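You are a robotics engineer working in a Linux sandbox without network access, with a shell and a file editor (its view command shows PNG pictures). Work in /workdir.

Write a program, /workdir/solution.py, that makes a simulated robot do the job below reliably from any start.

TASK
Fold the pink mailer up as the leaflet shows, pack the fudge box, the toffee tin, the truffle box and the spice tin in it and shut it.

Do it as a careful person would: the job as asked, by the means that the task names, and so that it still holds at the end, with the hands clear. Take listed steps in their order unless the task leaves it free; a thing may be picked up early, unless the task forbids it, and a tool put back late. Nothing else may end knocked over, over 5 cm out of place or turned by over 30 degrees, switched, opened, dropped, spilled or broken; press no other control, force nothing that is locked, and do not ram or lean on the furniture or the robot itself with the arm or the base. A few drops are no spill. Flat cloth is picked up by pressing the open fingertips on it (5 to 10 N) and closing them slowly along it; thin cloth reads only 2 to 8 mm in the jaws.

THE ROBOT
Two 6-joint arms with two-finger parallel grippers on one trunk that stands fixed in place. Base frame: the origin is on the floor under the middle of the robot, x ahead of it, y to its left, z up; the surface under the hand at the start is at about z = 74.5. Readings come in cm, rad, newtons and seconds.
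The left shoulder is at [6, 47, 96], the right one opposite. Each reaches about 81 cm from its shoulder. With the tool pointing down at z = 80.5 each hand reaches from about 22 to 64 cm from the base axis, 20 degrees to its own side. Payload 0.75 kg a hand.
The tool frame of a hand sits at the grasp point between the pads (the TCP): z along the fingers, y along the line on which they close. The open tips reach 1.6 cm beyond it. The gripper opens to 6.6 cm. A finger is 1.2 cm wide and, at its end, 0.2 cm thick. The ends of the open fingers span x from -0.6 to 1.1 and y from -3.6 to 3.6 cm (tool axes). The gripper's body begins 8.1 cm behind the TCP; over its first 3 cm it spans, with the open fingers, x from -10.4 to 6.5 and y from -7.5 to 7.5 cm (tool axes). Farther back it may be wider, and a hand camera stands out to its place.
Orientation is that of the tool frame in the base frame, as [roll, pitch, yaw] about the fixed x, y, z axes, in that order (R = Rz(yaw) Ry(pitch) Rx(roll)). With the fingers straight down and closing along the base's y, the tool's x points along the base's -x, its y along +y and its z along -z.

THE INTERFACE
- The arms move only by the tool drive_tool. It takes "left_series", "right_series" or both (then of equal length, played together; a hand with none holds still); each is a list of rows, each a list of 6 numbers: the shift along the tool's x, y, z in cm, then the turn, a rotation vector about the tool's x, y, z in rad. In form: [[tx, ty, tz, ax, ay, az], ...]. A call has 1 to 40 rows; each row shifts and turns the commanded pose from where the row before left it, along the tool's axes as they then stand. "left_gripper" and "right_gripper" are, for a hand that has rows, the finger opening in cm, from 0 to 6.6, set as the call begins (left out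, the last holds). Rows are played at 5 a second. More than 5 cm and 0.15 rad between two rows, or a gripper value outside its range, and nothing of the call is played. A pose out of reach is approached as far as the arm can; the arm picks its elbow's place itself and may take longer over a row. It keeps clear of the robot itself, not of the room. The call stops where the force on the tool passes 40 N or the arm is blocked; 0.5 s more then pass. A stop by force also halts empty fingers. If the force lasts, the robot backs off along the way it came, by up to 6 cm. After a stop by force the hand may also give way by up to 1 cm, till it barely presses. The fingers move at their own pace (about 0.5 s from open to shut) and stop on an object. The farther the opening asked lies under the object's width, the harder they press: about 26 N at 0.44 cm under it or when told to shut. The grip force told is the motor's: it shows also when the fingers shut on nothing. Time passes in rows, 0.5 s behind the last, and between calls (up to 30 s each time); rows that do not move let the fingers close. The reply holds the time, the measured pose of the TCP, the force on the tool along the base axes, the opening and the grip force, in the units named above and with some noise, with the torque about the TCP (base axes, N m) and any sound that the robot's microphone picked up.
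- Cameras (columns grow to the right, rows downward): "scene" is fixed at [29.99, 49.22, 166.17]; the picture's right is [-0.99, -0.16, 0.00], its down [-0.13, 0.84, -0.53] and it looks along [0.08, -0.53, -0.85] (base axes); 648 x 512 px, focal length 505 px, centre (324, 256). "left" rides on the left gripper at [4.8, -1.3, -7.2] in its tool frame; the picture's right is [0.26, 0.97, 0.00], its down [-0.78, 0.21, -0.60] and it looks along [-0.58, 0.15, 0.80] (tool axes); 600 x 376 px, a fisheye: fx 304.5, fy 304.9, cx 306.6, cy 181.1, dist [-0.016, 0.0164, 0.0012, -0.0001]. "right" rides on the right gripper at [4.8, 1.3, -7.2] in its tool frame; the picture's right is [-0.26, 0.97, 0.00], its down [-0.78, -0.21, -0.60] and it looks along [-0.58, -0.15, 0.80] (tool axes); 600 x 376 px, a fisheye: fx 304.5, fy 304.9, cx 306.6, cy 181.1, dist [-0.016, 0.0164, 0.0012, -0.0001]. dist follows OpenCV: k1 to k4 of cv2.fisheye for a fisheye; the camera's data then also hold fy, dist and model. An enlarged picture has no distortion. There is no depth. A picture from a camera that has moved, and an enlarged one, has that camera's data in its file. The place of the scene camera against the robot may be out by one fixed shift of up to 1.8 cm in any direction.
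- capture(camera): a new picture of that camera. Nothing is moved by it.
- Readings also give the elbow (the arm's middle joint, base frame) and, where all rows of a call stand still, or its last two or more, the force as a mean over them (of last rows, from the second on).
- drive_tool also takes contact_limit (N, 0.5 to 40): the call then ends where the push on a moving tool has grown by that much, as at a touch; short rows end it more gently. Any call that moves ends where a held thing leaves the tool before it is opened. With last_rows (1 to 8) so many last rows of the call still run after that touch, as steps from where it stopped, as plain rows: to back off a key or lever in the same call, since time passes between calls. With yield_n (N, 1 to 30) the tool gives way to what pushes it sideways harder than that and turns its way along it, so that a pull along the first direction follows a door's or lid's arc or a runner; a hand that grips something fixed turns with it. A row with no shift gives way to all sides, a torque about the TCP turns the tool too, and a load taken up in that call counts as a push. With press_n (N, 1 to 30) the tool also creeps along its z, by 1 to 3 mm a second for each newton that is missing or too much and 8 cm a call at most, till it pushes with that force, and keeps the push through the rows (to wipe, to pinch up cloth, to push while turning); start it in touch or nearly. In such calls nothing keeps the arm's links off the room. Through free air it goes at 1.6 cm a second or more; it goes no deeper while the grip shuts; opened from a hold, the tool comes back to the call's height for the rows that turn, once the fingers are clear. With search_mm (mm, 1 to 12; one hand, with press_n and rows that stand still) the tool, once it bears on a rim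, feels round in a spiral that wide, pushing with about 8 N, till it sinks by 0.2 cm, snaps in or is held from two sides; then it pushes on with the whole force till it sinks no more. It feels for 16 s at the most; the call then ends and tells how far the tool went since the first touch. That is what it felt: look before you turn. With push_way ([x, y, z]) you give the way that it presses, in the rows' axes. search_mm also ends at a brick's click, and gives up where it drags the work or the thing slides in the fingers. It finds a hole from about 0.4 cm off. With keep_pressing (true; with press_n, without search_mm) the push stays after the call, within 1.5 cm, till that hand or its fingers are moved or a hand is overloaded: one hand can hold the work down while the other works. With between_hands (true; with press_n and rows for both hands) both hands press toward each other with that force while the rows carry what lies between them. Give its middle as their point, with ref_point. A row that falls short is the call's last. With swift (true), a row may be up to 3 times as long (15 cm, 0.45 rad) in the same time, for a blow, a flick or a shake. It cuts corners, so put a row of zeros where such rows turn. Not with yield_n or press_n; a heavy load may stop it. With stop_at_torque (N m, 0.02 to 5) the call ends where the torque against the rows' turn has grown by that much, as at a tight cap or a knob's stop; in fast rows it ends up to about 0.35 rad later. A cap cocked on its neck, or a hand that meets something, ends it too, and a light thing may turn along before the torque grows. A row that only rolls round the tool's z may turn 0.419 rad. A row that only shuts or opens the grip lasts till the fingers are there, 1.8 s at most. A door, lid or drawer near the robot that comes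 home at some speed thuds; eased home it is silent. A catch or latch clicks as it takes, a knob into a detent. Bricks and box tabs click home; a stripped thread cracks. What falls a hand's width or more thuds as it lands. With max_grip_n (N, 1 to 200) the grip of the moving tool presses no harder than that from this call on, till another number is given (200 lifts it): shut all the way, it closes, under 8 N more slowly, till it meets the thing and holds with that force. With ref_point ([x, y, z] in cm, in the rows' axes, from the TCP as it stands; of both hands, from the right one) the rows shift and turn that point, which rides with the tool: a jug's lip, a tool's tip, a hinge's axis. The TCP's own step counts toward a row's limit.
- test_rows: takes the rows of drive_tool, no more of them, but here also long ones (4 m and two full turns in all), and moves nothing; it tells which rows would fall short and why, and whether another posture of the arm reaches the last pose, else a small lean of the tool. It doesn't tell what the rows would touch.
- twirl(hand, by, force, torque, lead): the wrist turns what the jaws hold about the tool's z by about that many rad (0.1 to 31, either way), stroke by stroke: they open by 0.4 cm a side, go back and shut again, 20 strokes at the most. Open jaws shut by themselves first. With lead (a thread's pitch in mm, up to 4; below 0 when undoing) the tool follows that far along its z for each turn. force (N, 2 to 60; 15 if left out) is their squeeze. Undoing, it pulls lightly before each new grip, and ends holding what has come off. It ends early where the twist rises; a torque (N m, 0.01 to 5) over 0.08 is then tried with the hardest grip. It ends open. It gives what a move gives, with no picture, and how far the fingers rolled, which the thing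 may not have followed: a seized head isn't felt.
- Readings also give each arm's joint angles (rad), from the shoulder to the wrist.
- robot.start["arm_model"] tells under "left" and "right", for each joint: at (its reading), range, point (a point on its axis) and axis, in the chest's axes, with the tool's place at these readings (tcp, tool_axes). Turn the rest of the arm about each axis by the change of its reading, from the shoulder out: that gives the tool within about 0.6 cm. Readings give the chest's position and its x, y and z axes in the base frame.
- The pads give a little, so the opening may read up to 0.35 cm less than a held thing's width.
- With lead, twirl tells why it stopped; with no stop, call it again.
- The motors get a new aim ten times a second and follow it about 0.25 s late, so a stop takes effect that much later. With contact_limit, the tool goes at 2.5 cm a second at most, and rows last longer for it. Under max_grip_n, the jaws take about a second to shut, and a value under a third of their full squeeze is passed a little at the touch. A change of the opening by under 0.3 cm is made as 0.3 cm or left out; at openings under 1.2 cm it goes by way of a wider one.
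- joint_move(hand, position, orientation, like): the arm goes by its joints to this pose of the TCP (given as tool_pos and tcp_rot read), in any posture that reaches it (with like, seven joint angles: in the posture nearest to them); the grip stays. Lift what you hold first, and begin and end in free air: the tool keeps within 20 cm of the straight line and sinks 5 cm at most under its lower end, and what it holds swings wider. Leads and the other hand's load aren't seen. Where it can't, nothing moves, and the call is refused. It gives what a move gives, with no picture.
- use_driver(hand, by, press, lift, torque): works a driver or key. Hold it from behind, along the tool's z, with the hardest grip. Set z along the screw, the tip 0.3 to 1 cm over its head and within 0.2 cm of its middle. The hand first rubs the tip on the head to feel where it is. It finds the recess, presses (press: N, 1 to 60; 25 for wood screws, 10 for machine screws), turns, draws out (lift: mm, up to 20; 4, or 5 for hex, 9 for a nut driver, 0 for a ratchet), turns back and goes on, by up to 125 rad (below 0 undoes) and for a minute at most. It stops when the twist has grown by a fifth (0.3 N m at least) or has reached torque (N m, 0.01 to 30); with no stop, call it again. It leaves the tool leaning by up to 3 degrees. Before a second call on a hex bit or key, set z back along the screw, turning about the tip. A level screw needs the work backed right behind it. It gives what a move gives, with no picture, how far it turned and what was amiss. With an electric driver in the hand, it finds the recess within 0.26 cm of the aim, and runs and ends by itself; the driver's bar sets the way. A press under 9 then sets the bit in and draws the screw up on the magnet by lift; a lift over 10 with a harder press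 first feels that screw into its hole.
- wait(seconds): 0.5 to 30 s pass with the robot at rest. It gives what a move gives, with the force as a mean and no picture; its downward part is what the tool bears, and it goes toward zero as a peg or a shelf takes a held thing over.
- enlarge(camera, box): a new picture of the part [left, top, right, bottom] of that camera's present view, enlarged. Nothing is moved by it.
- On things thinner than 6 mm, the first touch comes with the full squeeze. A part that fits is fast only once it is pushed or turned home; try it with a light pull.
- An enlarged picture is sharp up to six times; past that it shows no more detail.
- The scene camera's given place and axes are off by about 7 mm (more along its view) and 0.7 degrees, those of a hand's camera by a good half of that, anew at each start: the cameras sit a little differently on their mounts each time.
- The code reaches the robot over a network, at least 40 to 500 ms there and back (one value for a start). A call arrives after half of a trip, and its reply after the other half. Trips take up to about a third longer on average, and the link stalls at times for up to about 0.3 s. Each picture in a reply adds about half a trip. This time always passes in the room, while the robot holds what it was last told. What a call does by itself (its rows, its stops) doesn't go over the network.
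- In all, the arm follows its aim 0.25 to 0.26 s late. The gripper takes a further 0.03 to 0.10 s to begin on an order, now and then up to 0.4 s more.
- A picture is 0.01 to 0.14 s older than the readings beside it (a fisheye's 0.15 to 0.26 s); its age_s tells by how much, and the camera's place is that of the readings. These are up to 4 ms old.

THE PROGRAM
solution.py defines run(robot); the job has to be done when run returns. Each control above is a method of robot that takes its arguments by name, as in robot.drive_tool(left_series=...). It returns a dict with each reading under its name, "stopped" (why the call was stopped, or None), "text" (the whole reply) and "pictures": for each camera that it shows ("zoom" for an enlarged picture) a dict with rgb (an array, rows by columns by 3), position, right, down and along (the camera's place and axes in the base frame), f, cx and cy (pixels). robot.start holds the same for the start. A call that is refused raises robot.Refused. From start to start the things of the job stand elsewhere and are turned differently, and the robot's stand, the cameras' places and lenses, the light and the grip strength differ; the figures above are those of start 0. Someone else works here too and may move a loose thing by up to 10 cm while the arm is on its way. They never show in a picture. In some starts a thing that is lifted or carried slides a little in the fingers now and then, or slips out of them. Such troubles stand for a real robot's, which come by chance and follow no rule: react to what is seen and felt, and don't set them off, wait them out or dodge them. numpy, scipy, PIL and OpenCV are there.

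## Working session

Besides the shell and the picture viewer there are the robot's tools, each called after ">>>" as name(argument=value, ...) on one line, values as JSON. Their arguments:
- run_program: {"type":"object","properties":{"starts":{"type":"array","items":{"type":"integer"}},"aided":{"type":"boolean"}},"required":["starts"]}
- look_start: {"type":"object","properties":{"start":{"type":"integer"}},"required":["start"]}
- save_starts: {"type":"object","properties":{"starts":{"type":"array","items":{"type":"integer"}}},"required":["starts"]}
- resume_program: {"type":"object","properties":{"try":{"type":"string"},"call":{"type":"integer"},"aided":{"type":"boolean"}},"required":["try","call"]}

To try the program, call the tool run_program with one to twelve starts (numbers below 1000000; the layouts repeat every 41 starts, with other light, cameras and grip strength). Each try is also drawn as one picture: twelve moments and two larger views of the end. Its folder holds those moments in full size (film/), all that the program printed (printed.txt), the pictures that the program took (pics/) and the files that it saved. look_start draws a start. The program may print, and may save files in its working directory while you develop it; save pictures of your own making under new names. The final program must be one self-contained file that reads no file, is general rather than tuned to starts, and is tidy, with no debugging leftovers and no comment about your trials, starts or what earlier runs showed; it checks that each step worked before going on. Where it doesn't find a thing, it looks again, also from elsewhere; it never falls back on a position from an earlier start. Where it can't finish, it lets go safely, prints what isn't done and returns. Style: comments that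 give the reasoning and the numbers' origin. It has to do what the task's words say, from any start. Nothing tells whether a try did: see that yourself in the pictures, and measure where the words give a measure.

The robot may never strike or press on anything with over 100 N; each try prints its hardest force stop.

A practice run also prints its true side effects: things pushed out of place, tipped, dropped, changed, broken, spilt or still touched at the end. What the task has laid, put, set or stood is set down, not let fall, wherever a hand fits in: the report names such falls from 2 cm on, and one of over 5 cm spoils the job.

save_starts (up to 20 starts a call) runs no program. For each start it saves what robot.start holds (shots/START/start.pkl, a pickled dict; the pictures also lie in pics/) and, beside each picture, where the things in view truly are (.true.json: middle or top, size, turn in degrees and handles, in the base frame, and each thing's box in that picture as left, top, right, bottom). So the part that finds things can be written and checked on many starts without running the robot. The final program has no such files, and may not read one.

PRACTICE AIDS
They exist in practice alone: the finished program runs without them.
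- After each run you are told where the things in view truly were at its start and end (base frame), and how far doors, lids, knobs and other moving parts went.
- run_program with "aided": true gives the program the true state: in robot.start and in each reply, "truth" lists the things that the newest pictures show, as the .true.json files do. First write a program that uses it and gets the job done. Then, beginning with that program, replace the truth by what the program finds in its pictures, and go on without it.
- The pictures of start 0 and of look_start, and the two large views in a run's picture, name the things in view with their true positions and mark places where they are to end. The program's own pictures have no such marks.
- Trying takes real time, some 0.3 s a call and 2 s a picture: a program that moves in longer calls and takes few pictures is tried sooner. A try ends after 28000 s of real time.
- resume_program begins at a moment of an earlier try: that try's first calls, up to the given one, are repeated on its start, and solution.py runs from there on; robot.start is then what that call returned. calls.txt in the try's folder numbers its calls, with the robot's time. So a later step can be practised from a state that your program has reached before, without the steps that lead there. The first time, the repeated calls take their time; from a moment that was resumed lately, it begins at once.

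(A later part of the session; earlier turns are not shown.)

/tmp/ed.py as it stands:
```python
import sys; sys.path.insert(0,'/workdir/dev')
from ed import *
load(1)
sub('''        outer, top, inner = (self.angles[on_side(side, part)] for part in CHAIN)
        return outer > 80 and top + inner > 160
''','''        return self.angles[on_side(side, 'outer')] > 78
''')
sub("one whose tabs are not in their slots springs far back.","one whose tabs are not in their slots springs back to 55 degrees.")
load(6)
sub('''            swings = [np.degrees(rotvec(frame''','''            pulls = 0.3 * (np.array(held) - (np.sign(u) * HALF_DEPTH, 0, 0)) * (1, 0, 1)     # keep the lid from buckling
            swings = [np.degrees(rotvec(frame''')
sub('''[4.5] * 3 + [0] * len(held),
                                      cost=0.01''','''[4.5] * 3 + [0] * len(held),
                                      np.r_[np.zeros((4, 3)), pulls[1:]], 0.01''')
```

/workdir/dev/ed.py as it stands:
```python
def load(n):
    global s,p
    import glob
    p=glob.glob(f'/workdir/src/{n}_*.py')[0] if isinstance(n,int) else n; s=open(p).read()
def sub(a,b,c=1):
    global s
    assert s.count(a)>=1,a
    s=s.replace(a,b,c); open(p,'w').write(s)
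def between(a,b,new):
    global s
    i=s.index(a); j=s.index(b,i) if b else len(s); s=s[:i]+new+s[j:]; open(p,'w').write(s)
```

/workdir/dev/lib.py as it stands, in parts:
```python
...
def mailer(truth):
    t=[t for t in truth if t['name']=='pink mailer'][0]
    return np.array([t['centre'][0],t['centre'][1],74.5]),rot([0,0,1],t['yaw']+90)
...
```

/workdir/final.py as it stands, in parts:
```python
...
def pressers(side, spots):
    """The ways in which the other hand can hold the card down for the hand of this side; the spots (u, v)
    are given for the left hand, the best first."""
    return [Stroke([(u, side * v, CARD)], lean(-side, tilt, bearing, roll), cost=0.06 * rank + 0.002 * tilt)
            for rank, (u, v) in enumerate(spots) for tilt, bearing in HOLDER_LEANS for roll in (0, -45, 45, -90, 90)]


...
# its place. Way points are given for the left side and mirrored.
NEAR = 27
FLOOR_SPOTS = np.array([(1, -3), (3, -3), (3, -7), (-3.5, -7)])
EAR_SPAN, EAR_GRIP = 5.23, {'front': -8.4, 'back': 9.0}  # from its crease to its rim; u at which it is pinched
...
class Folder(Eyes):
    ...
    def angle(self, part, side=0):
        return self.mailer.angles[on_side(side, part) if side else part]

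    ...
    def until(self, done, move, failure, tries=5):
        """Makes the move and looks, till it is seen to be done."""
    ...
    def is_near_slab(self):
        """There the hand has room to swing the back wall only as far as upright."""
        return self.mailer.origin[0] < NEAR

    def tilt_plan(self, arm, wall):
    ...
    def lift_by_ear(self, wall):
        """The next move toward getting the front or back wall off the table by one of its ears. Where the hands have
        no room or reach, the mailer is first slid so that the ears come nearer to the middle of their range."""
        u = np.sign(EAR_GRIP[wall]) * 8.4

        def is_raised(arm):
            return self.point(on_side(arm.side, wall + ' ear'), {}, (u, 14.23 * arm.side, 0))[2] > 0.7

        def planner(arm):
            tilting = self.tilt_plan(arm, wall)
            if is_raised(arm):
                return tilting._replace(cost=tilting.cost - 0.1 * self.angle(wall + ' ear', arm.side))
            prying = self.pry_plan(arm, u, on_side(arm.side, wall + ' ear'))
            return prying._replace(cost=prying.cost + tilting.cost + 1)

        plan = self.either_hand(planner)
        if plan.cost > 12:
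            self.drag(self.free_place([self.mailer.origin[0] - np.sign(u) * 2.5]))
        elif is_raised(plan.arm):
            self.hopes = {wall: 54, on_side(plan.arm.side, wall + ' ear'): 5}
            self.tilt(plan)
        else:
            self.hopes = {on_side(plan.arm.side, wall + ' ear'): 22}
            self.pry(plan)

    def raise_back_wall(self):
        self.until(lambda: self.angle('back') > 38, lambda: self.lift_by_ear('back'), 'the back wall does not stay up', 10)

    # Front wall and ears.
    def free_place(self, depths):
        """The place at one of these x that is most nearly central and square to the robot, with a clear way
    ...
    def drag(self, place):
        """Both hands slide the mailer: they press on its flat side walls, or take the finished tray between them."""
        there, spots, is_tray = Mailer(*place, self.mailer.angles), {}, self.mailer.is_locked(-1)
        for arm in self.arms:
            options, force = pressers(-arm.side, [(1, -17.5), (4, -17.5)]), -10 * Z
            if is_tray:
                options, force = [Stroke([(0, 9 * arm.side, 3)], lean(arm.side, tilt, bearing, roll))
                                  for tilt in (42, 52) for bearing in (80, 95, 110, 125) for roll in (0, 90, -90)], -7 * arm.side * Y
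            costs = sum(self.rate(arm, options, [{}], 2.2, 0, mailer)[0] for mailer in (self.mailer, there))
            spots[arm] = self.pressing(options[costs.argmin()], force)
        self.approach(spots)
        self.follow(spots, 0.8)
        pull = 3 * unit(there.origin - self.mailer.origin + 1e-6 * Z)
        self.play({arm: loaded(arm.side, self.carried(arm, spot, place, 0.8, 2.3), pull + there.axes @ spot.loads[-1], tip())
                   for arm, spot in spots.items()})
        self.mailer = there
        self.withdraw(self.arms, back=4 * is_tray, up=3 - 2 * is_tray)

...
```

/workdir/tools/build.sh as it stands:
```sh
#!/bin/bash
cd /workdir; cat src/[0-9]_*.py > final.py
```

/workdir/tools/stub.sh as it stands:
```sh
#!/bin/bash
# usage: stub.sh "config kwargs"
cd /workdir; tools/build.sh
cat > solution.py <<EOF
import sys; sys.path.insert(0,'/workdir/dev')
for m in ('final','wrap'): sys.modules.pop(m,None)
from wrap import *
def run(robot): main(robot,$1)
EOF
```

```bash
cd /workdir; grep -h "^tilt" runs/1[345]*/log.txt | grep -o "back=[0-9]*" | sort | uniq -c | tr '\n' ' '; cat > /tmp/w/e.py <<'EOF'
from ed import *
load(6)
sub('''NEAR = 27
''','')
sub('''        """There the hand has room to swing the back wall only as far as upright."""
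        return self.mailer.origin[0] < NEAR
''','''        """Nearer than this, the hand has room to swing the back wall only as far as upright."""
        return self.mailer.origin[0] < 28
''')
sub('''{wall: 54, on_side''','''{wall: 38 if self.is_near_slab() else 54, on_side''')
sub('''        self.until(lambda: self.angle('back') > 38, lambda: self.lift_by_ear('back'), 'the back wall does not stay up', 10)
''','''        """The leaflet is in a flat blank's way, but with the lid half up it can be slid out for the full swing."""
        def move():
            if self.is_near_slab() and self.angle('back') > 24:
                self.drag(self.free_place((33, 31)))
            else:
                self.lift_by_ear('back')

        self.until(lambda: self.angle('back') > 44, move, 'the back wall does not stay up', 12)
''')
sub('''pressers(-arm.side, [(1, -17.5), (4, -17.5)]), -10 * Z''','''pressers(-arm.side, [(1, -17.5), (4, -17.5), (4, -12), (3, -6)]), -10 * Z''')
EOF
tools/py /tmp/w/e.py; cat src/7_close.py; cat src/5_look.py
```

```text
      7 back=52      10 back=53       1 back=54 
# -------------------------------------------------------------------------- packing, shutting

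PACKING_PLACE = 36.5, 0, (2, 4, 10)     # x, yaw and leeway: both hands reach the lid and keep off the slab


class Job(Folder):
    """Packs the tray and shuts its lid."""

    is_pressed = False

    @staticmethod
    def item_grasp(item, yaw):
        """The hand leans as it will in the mailer, its fingertips 8 mm above the item's bottom."""
        axes = rot(Z, yaw) @ from_front(item.leans[0])
        return item.top - (item.size[2] - 0.8) * Z - axes @ tip(), axes

    def pick_plan(self, arm, item, mailer):
        """The cost and the yaw of the grasp that leaves most room beside this mailer."""
        plans = []
        for yaw in np.arange(0, 360, 15) if item.is_round else item.yaw + np.array([0, 180]):
            position, axes = self.item_grasp(item, yaw)
            q = joints_for(arm.side, position + [0 * Z, -7 * axes[:, 2], 7 * Z], np.array([axes] * 3))
            centres, radii = arm.balls(q, OPEN)
            room = np.array([(mailer.gap(centres) - radii).min() - 1.5, (self.fixed_gap(arm, q, centres) - radii).min(), 12 * joint_margin(q).min()])
            plans.append((crowding(room).sum() + 20 * (room[2] < 0) + 0.05 * np.abs(q[0] - arm.q).sum(), yaw))
        return min(plans)

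    @staticmethod
    def put_stroke(item):
        """A box goes in tilted, as the finger beside the wall needs room, and settles when the hand opens. Each thing
        comes down short of its berth and is pushed home, or the second tin would land on the rim of the first."""
        along, tilt = item.leans
        berth = np.array([*item.berth, 1.1 + np.sin(np.radians(tilt)) * item.size[1] / 2])
        shifts = (max(-1.5, -2.3 - berth[0]), 0, 7.5), (-0.8, 0, 2.6), (-0.8, 0, 0.6), (0, 0, 0)
        return Stroke(berth + shifts, [from_front(each, -item.side * tilt) for each in (max(along, 12), along, along, along)])

    def better_place(self, arm, item):
        """Where to slide the mailer if the hand would knock its lid at the item, or could not reach into it; else None."""
        def cost(place):
            there = Mailer(*place, self.mailer.angles)
            return (self.pick_plan(arm, item, there)[0] + self.rate(arm, [self.put_stroke(item)], [{}] * 4, 99, 0, there)[0][0]
                    + crowding(self.room.gap(there.rim()).min()))

        now = cost(self.mailer.vector()[:3])
        if now > 1.8 and self.attempt < 4:
            place = min(np.array(list(itertools.product((34, 37), range(-6, 7, 3), (-20, 0, 20)))), key=cost)
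            return place if cost(place) < now - 0.7 else None

    def pick(self, arm, item):
        yaw = self.pick_plan(arm, item, self.mailer)[1]
        position, axes = self.item_grasp(item, yaw)
        self.travel({arm: (position - 7 * axes[:, 2], axes)}, {arm: OPEN})
        # A last picture shows that it is still there, and from so near the arm's errors hardly count.
        match, top, turn = Overview([self.view(arm)], item.top, 1.7).find(item)
        if match > 0.8 * GOOD_MATCH:
            item.top, yaw = top, yaw + (0 if item.is_round else (turn - yaw + 90) % 180 - 90)
        elif self.attempt % 2 == 0:         # seen there afresh, it is only lost in glare
            raise Setback(f'the {item.name} is not where it was')
        position, axes = self.item_grasp(item, yaw)
        self.play({arm: arm.line([(position - 3 * axes[:, 2], axes), (position, axes)], 1.5)})
        if arm.pose()[0][2] > position[2] + 0.7:
            raise Setback(f'a finger has landed on the {item.name}')
        self.set_grip([arm], 0, hold=5, max_grip_n=8)       # a carton takes no more
        self.check_load(arm, item)
        arm.load_radius = item.size[0] / 2 + 0.5
        self.play({arm: arm.line([(position + 7 * Z, axes)], 2)})

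    @staticmethod
    def check_load(arm, item):
        if abs(arm.opening - item.size[1]) > 0.6:
            raise Setback(f'the {item.name} is not in the hand')

    def put(self, arm, item):
        stroke = self.put_stroke(item)
        self.approach({arm: stroke}, park=True)
        self.check_load(arm, item)
        self.follow({arm: stroke}, 1)
        self.check_load(arm, item)
        arm.load_radius = 0.0
        self.set_grip([arm], item.size[1] + 0.6)
        position, axes = arm.pose()
        self.play({arm: arm.line([(position - back * axes[:, 2] + back / 2 * Z, axes) for back in (2, 6)], 1.5)}, max_grip_n=200)
        item.packed = True

    def pack_item(self, item):
        self.find_item(item)
        if (np.abs((item.top - self.mailer.origin) @ self.mailer.axes)[:2] < (4, 7)).all():
            item.packed = True      # it has slid out of the fingers into the mailer
            return
        arm, self.room.in_hand = self.arms[int(item.top[1] < 0)], item
        try:
            place = self.better_place(arm, item)
            if place is not None:
                return self.turn(*place)
            self.pick(arm, item)
            self.put(arm, item)
        except Setback:
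            if arm.load_radius:
                item.top[:2] = arm.pose()[0][:2]
                self.put_aside(arm, item)
            raise
        finally:
            self.room.in_hand = None

    def put_aside(self, arm, item):
        """Sets a thing that is still in the hand back down on its board."""
        if abs(arm.opening - item.size[1]) < 0.6:
            middle, axes = self.room.boards[item.side < 0]
            item.top = np.r_[(middle + (-4.5 if item.is_round else 4.5) * axes[:, 0])[:2], BOARD_TOP + item.size[2]]
            position, axes = max((self.item_grasp(item, yaw) for yaw in range(0, 360, 45)),
                                 key=lambda pose: joint_margin(joints_for(arm.side, *pose)))
            self.withdraw([arm], up=4)
            self.travel({arm: (position + 6 * Z, axes)})
            self.play({arm: arm.line([(position, axes)], 1.2)})

    def pack(self):
        self.turn_to(*PACKING_PLACE)
        for item in self.room.items:
            self.until(lambda: item.packed, lambda: self.pack_item(item), f'the {item.name} is not packed', 8)

    def end_pinch(self, panel, point, shapes, swivel, tilt=0, opening=4.0):
        """The stroke that pinches a wing or the flap from the lid's far end, takes it through the shapes and
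        leaves it; the fingers are swivelled in the card's plane and, in the end, tilted out of it."""
        fingers, index, poses = rot(Z, swivel) @ -X, NAMES.index(panel), []
        for shape, back in zip([{}] * 3 + shapes + shapes[-1:] * 2, [6] + [0] * (len(shapes) + 3) + [6]):
            turns, shifts = panel_frames({**self.mailer.angles, **shape})
            axes = rot(np.cross(fingers, Z), tilt * min(shape.get(panel, 0) / 90, 1) ** 2) @ tool_axes(fingers, -np.sign(point[1]) * Z)
            poses.append((turns[index] @ (np.array([*point, CARD / 2]) - back * fingers) + shifts[index], turns[index] @ axes))
        return Stroke(*zip(*poses), grips=[opening] * 2 + [0] * (len(shapes) + 1) + [3] * 2)

    def bend_pinched(self, strokes):
        self.approach(strokes)
        self.follow({arm: stroke[:3] for arm, stroke in strokes.items()}, 1.2, hold=2)
        if min(arm.opening for arm in strokes) < 0.08:
            raise Setback('the card is not between the fingers')
        self.follow({arm: stroke[2:] for arm, stroke in strokes.items()})

    def fold_wings(self):
        """Both hands pinch the wings of the upright lid and, for want of room, overbend them by turns."""
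        now = np.array([self.angle('wing', 1), self.angle('wing', -1), self.angle('lid')])
        course = np.r_[np.linspace(now, (60, 60, 0), 5)[1:], np.linspace((60, 60, 0), (125, 55, 0), 5)[1:],
                       np.linspace((125, 55, 0), (55, 125, 0), 5)[1:], np.linspace((55, 125, 0), (66, 66, 0), 5)[1:]]
        shapes = [dict(zip(('left wing', 'right wing', 'lid'), row)) for row in course]
        self.hopes = {'left wing': 59, 'right wing': 59, 'lid': 0}
        self.bend_pinched({arm: self.end_pinch(on_side(arm.side, 'wing'), (19.4, 10.3 * arm.side), shapes, 12 * arm.side, 8)
                           for arm in self.arms})

    def fold_flap(self, course, rest):
        """The right hand takes the flap through the course of lid and flap angles, while the left one keeps
        the light tray from sliding or tipping. The lid leans back to keep the hand above the tray."""
        course = np.array([(self.angle('lid'), self.angle('flap')), *course], float)
        shapes = [dict(zip(('lid', 'flap'), row)) for a, b in zip(course, course[1:]) for row in np.linspace(a, b, 4)[1:]]
        holds = [Stroke([(-HALF_DEPTH, 3.3, 3.5)], lean(1, tilt, 90, roll)) for tilt in (30, 38, 46) for roll in (90, -90)]
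        strokes = [self.end_pinch('flap', (FLAP_ROOT + 2.6, v), shapes, swivel) for v in (-4, -2, -0.01) for swivel in range(-30, 31, 10)]
        plan = self.plan(self.right, strokes, [{}] * 3 + shapes + shapes[-1:] * 2, holds, bare=9)
        self.hopes = {'lid': -5, 'flap': rest}
        self.grasp(self.left, self.pinch(plan.holder.points[0], plan.holder.axes[0], 3.5))
        self.bend_pinched({self.right: plan.stroke})
        self.let_go([self.left], 3.5)

    def corner_block(self, side, table, first_slope):
        """The stroke of a half-open hand that sits astride a corner of the lid, one finger on the wing."""
        wing, rows = on_side(side, 'wing'), []
        for lid, fold, depth, out, up, squeeze, push in table:
            normal, along = rot(Y, -lid) @ X, rot(Y, -lid) @ Z
            across, grip = unit(depth * normal - 2.7 * side * Y), np.hypot(depth, 2.7)
            slope = np.interp(lid, (-10, 80), (first_slope, 78))
            axes = tool_axes(rot(across, -side * slope) @ -along, -side * across)
            point = self.point(wing, {'lid': lid, wing: fold}, (19.5, (8.25 + depth) * side, 0)) + out * side * Y + up * normal
            rows.append((point, axes, tip(side, grip), grip, -squeeze * side * Y - push * normal))
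        return Stroke(*zip(*rows), cost=0.01 * abs(first_slope - 25))

    def lead_wings_in(self):
        """The hands squeeze the wings in and carry the lid down. It goes well beyond the angle at which the
        wings are inside, so as not to spring back out, and is eased up again. The squeeze comes far from
        the creases: near them it takes so much force that the tray slides out from between the hands."""
        lid, wing = self.angle('lid'), min(self.angle('wing', 1), self.angle('wing', -1))
        # Lid, wing, distance from the wing's crease, distance out and up from there, push inward and downward.
        table = [(lid, wing, 3.3, 2, 3, 0, 0), (lid, wing, 3.3, 1, 0.6, 0, 0), (lid, (wing + 90) / 2, 3.3, 0, 0.3, 1, 0), (lid, 95, 3.3, 0, 0, 5, 0)]
        table += [(swing, 95, 3.3, 0, 0, 5, 1.5) for swing in np.linspace(lid + 2, max(lid + 4, 50), 7)]
        table += [(swing, 90, 2.1, out, 0, 0, push) for swing, out, push in
                  ((60, 0, 2), (64, 1.6, 2), (72, 1.6, 3), (81, 1.6, 4), (70, 1.6, 1), (58, 1.6, 0), (46, 1.6, 0))]
        table += [(46, 90, 2.1, 2.5, 3, 0, 0)]
        self.hopes = {'lid': 48, 'left wing': 88, 'right wing': 88}
        shapes = [{'lid': row[0], 'left wing': row[1], 'right wing': row[1]} for row in table]
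        strokes = {arm: self.plan(arm, [self.corner_block(arm.side, table, slope) for slope in (4, 11, 18, 25)], shapes, bare=9).stroke
                   for arm in self.arms}
        self.approach(strokes)
        self.follow(strokes, 0.6)

    def tuck_flap(self):
        """The right hand's front finger folds the flap under, and its rear one takes the lid down till the
        flap is inside, while the left hand's fingers behind the back wall keep the tray in place."""
        lid, flap = max(self.angle('lid'), 50), self.angle('flap')
        # Lid, flap, distance from the flap's crease, lean, opening and push.
        table = [(lid, flap - 35, 4.2, 12, OPEN, 0), (lid, flap - 5, 4.2, 15, OPEN, 0), (lid, 85, 4.1, 20, OPEN, 1), (lid + 1, 100, 4, 22, OPEN, 3),
                 (lid + 2, 110, 3.8, 25, OPEN, 4), (lid + 2, 110, 3.8, 25, 4.6, 4), (66, 110, 3.6, 24, 4.6, 4),
                 (75, 104, 2, 12, 4.6, 2), (86, 88, 0.2, 0, 4.6, 0)]
        lids, flaps, along, tilts, grips, pushes = np.array(table, float).T
        shapes = [{'lid': a, 'flap': b} for a, b in zip(lids, flaps)]
        points = [self.point('flap', shape, (FLAP_ROOT + d, -2.5, -0.1)) for shape, d in zip(shapes, along)]
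        inward = pushes[:, None] * np.array([rot(Y, -swing) @ -X for swing in lids + flaps])
        strokes = [Stroke(points, [lean(-1, tilt, 0, roll) for tilt in tilts], [tip(finger, grip) for grip in grips], grips, inward)
                   for roll, finger in ((0, -1), (180, 1))]
        stops = [Stroke([(6.8, 1.5, 3.5)], lean(1, tilt, bearing, roll), cost=0.01 * (abs(tilt - 55) + abs(bearing - 112)))
                 for tilt in (48, 55, 62) for bearing in (104, 112, 120) for roll in (0, 180)]
        _, _, stroke, stop = self.plan(self.right, strokes, shapes, stops, bare=9)
        point, axes = stop.points[0], stop.axes[0]
        arrival = Stroke([point + 2 * X - 3 * axes[:, 2], point + 2 * X, point], axes)
        self.hopes = {'lid': 82, 'flap': 96}
        self.approach({self.left: arrival, self.right: stroke})
        self.follow({self.left: arrival}, 0.8)
        self.follow({self.right: stroke, self.left: Stroke([point] * len(table), axes, loads=-np.outer(inward[:, 0].clip(0), X))}, 1)
        self.withdraw([self.right], up=5)
        self.follow({self.left: arrival[::-1]})

    def press_lid(self):
        stroke = Stroke([(-3.5, -2, 12), (-3.9, -2, 8), (-3.9, -2, 6.4), (-3.9, -2, 6.1), (-3.9, -2, 6.1)], lean(-1, 15, 60),
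                        loads=np.outer((0, 1, 2, 6, 14), -Z))
        self.hopes = {'lid': 91, 'flap': 89, 'left wing': 90, 'right wing': 90}
        self.approach({self.right: stroke}, park=True)
        self.follow({self.right: stroke}, 0.6, hold=3)
        self.withdraw([self.right], up=5)

    def work_on_lid(self):
        lid, flap, wing = self.angle('lid'), self.angle('flap'), min(self.angle('wing', 1), self.angle('wing', -1))
        self.is_pressed, home = lid > 60 and flap > 80, np.array([PACKING_PLACE[0], 0, self.nearest_turn(0)])
        if self.is_pressed:
            self.press_lid()
        elif (np.abs(self.mailer.vector()[:3] - home) > (5.5, 4, 11)).any() and self.attempt % 4:
            self.drag(home)     # a move that missed has shifted the tray; every fourth go tries it where it stands
        elif lid > 42 and flap > 45:
            self.tuck_flap()
        elif wing < 40 and flap > 25:       # it is in the way of the fingers on the wings
            self.fold_flap([(-10, 30), (-10, -20), (-5, 0)], 0)
        elif wing < 40:
            self.fold_wings()
        elif flap < 50:
            self.fold_flap([(-25, 60), (-48, 132), (-25, 85), (6, 62)], 61)
        else:
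            self.lead_wings_in()

    def shut(self):
        self.turn_to(*PACKING_PLACE)
        self.until(lambda: self.is_pressed and self.angle('lid') > 86, self.work_on_lid, 'the lid does not stay shut', 14)

    STAGES = ('calibrate', 'survey', 'raise_back_wall', 'settle', 'raise_front_wall', 'fold_ears', 'raise_sides',
              'lock_sides', 'pack', 'shut')


def run(robot):
    job = Job(robot)
    for i, stage in enumerate(Job.STAGES):
        try:
            getattr(job, stage)()
        except (GiveUp, Setback, robot.Refused) as reason:
            job.recover()
            print(f'Stopped: {reason}. Not done:', ', '.join(Job.STAGES[i:]).replace('_', ' '))
            return

# ----------------------------------------------------------------------------------- looking

def viewpoint(arm, target, distance, tilt, bearing, roll=0, aim=19):
    """Tool pose from which the camera sees the target at aim off the fingers' line: 19 degrees is just beyond their tips."""
    axes = lean(arm.side, tilt, bearing, roll)
    return target - axes @ (distance * rot(Y, -aim) @ Z + arm.mount[0]), axes


class Eyes(Hands):
    """Keeps the model of the mailer and of the things up to date."""

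    def __init__(self, robot):
        super().__init__(robot)
        self.hopes = {}

    def view(self, arm):
        return View(arm, self.robot.capture(camera=arm.name)['pictures'][arm.name], self.other(arm))

    def can_go(self, arm, pose, room=3):
        q = joints_for(arm.side, *pose)
        return joint_margin(q) > 0.1 and self.gaps(arm, q[None], OPEN, joints_for(-arm.side, *self.parking(self.other(arm))))[0] > room

    def retire(self, poses):
        """Takes the open hands to poses in free air and makes sure of the robot's aim there."""
        self.travel(poses, dict.fromkeys(poses, OPEN))
        for arm in poses:
            if arm.adrift or arm.flipped or np.abs(arm.measured - arm.commanded - JOINT_LAG.mean(0)).max() > 0.05:
                self.anchor(arm)

    def calibrate(self):
        """Finds the flat blank and, from views of it in unlike postures, how the joints' zeros and the
        cameras' mounts are off. That takes the fingertips' error from several millimetres to about one."""
        wide = np.r_[8.0, 8.0, 20.0] ** 2
        estimate = np.r_[self.mailer.vector(), np.zeros(24)]
        covariance = np.diag(np.r_[wide, np.full(len(CREASES), 0.1), ARM_ERRORS ** 2, ARM_ERRORS ** 2])
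        # Target on the blank (u, v), distance, tilt, bearing, roll.
        postures = [((7, 14), 36, 0, 90, 0), ((6, 12), 22, 50, 90, 0), ((12, 11), 22, 35, 30, 0), ((8, 13), 20, 20, 60, -90),
                    ((14, 11), 24, 30, 45, 180), ((4, 13), 20, 25, 100, 90), ((12, 10), 26, 40, 70, 0)]
        good = dict.fromkeys(self.arms, 0)
        for turn, ((u, v), *posture) in enumerate(postures * 2):
            if turn >= len(postures) and min(good.values()) >= 4:
                break
            poses = {arm: viewpoint(arm, self.mailer.to_base((u, 0, 0)) + v * arm.side * Y, *posture) for arm in self.arms}
            poses = {arm: pose for arm, pose in poses.items() if self.can_go(arm, pose)}
            try:
                self.retire({arm: poses.get(arm, self.parking(arm)) for arm in self.arms})
            except Setback:
                continue
            for arm in poses:
                view, results = self.view(arm), []
                for spread, reach in ((0, (0, 0)), (1, (12, 36))):      # where it was, else wherever it has been put
                    guess, prior = estimate.copy(), covariance.copy()
                    prior[:3, :3] += spread * np.diag(wide)
                    if spread or not good[arm]:
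                        guess[:3] = locate([view], self.mailer, *reach).vector()[:3]
                    new, new_covariance, found = fit([view], guess, estimate, prior, (20, 14, 10, 7, 5, 3, 3))
                    surprise = (new - estimate) @ np.linalg.solve(prior, new - estimate)
                    results.append((found - 0.01 * surprise - 0.15 * spread, new, new_covariance))
                    view.place(arm.errors)
                merit, new, new_covariance = max(results, key=lambda result: result[0])
                if merit > 0.35:
                    estimate, covariance, good[arm] = new, new_covariance, good[arm] + 1
                    self.mailer = Mailer(*estimate[:3])
                    for each in self.arms:
                        each.errors = estimate[errors_of(each.side)]
            if self.room.leaflet is None and any(good.values()):
                self.room.note_leaflet(self.mailer)
        if min(good.values()) < 3:
            raise GiveUp('the flat mailer was not found')

    def outlooks(self, arm, mailer, holder):
        """Poses from which the arm can look at the mailer, with the information that each would give."""
        moved = np.isin(EDGE_PANEL, [NAMES.index(name) for name in self.hopes] or EDGE_PANEL)
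        target = (mailer.rim()[moved].mean(0) + mailer.to_base((2, 0, 3))) / 2
        poses = [viewpoint(arm, target, *posture) for posture in
                 itertools.product((27, 35), (15, 35, 52, 66), (15, 45, 75, 105, 135), (0, -90, 90, 180))]
        q = joints_for(arm.side, *(np.array(part) for part in zip(*poses)))
        beside = holder.q if holder else joints_for(-arm.side, *self.parking(self.other(arm)))
        near = np.abs(q - arm.q).max(1)
        usable = np.flatnonzero((joint_margin(q) > 0.1) & (self.gaps(arm, q, OPEN, beside) > 3))
        return [(poses[i], q[i], Camera(arm, q[i] - arm.errors[:6], [holder] * bool(holder)).information(mailer), 0.1 * near[i])
                for i in usable]

    def vantage(self, holder, known):
        """The poses of the free hands that leave least doubt, given the inverse covariance known so far."""
        options, chosen = {arm: self.outlooks(arm, self.likely, holder) for arm in self.arms if arm is not holder}, {}
        enough = np.r_[0.1, 0.1, 0.5, np.full(len(CREASES), 1.5)]
        for arm in [*options, *options]:        # each in turn, then once more in view of the other's choice
            fellow = chosen.get(self.other(arm))
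            if options[arm]:
                q, information, costs = (np.array(part) for part in list(zip(*options[arm]))[1:])
                left = np.linalg.inv(known + information + (fellow[2] if fellow else 0)).diagonal(0, 1, 2)
                costs = costs + np.log1p(left / enough ** 2).sum(1)
                if fellow:
                    costs += 99 * (self.gaps(arm, q, OPEN, fellow[1]) < 3)
                chosen[arm] = options[arm][costs.argmin()]
        return {arm: chosen[arm][0] if arm in chosen else self.parking(arm) for arm in options}

    def look(self, holder=None):
        """Fits the mailer to new pictures, from further places as long as they leave it in doubt."""
        views, errors = [], np.r_[self.left.errors, self.right.errors]
        known, self.likely = np.diag(doubts(self.mailer, self.hopes) ** -2), self.mailer.folded(self.hopes)
        for turn in range(8):
            poses = self.vantage(holder, known)
            try:
                self.retire(poses)
            except Setback:
                pass
            new = [self.view(arm) for arm in poses]
            known = known + sum(view.information(self.likely) for view in new)
            views = views[-2:] + new
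            sighting = self.interpret(views, errors)
            if sighting.found > 0.3:
                self.likely = sighting.mailer.trued()
            if sighting.found > 0.4 and (sighting.doubts.max() < 4 or turn):
                self.mailer, self.likely, self.hopes = self.likely, None, {}
                return
        raise GiveUp('the mailer cannot be made out')

    def interpret(self, views, errors):
        return interpret(views, self.mailer, self.hopes, errors)

    def spot(self, item, views, middle, reach):
        """Notes where the item lies, on a board or beside it, if the views show it near this middle."""
        taken = [other.top for other in self.room.items if other is not item and other.top is not None and not other.packed]
        match, top, yaw = max((Overview(views, np.r_[middle[:2], ground + item.size[2]], reach).find(item, taken)
                               for ground in (BOARD_TOP, TABLE)), key=lambda result: result[0])
        if match < GOOD_MATCH + item.is_pale * PALE_DOUBT / len(views):
            return False
        item.top, item.yaw = np.r_[top[:2], self.room.ground(top) + item.size[2]], yaw
        return True

    def scan(self, items):
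        """Searches the table for these items from ever more places, each on its own side first."""
        views, items = [], sorted(items, key=lambda item: item.is_pale)
        places = ((36, 33, 0, 90), (42, 36, 15, 20), (50, 38, 25, 60), (32, 26, 20, 20), (36, 16, 10, 60), (50, 18, 20, 45), (42, 50, 10, 20))
        for turn, (x, y, tilt, bearing) in enumerate(places):
            poses = {arm: viewpoint(arm, np.array([x, y * arm.side, TABLE]), 38, tilt, bearing, aim=24) for arm in self.arms}
            poses = {arm: pose for arm, pose in poses.items() if self.can_go(arm, pose)}
            try:
                self.retire(poses)
            except Setback:
                continue
            views += [self.view(arm) for arm in poses]
            for middle_y in (36, 0, -36)[:(turn > 0) + 2 * (turn > 3)]:
                items = [item for item in items if not self.spot(item, views[-8:], (42, middle_y * item.side), 24)]
            if not items:
                return
        raise GiveUp(f'the {items[0].name} was not found')

    def survey(self):
        self.scan(self.room.items)
        self.room.note_boards()

    def find_item(self, item):
        """Looks for the item round where it last was, from several sides because of glare, and then everywhere."""
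        arm, views = self.arms[int(item.top[1] < 0)], []
        for posture in ((8, 20), (35, 90), (35, 10), (20, 60, -90), (50, 60)):
            pose = viewpoint(arm, item.top, 30, *posture, aim=24)
            if self.can_go(arm, pose):
                self.retire({arm: pose, self.other(arm): self.parking(self.other(arm))})
                views.append(self.view(arm))
                if len(views) > 1 and self.spot(item, views, item.top, 13):
                    return
        self.scan([item])
```

```bash
cd /workdir; cat > /tmp/w/e.py <<'EOF'
from ed import *
load(6)
sub('''pressers(-arm.side, [(1, -17.5), (4, -17.5), (4, -12), (3, -6)]), -10 * Z''','''pressers(-arm.side, [(1, -17.5), (4, -17.5)]), -10 * Z''')
EOF
tools/py /tmp/w/e.py; tools/stub.sh "QUIET=True,VERBOSE=3,TRUTH=False,STOP='raise_front_wall',CAM=None"; tools/py -c "import final"; diff <(cat dev/src_run151/*.py) final.py
```

```text
1423a1424,1427
>     def is_near_slab(self):
>         """Nearer than this, the hand has room to swing the back wall only as far as upright."""
>         return self.mailer.origin[0] < 28
> 
1428c1432,1433
<         swings = np.maximum((-9, 20, 40, 62, 85, 105, 122, 90, 62), self.angle(wall))
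---
>         peak = 90 if self.is_near_slab() else 122
>         swings = np.clip((-9, 20, 40, 62, 85, 105, 122, 90, peak / 2), self.angle(wall), peak)
1473c1478
<             self.hopes = {wall: 54, on_side(plan.arm.side, wall + ' ear'): 5}
---
>             self.hopes = {wall: 38 if self.is_near_slab() else 54, on_side(plan.arm.side, wall + ' ear'): 5}
1480c1485,1492
<         self.until(lambda: self.angle('back') > 38, lambda: self.lift_by_ear('back'), 'the back wall does not stay up', 10)
---
>         """The leaflet is in a flat blank's way, but with the lid half up it can be slid out for the full swing."""
>         def move():
>             if self.is_near_slab() and self.angle('back') > 24:
>                 self.drag(self.free_place((33, 31)))
>             else:
>                 self.lift_by_ear('back')
> 
>         self.until(lambda: self.angle('back') > 44, move, 'the back wall does not stay up', 12)
```

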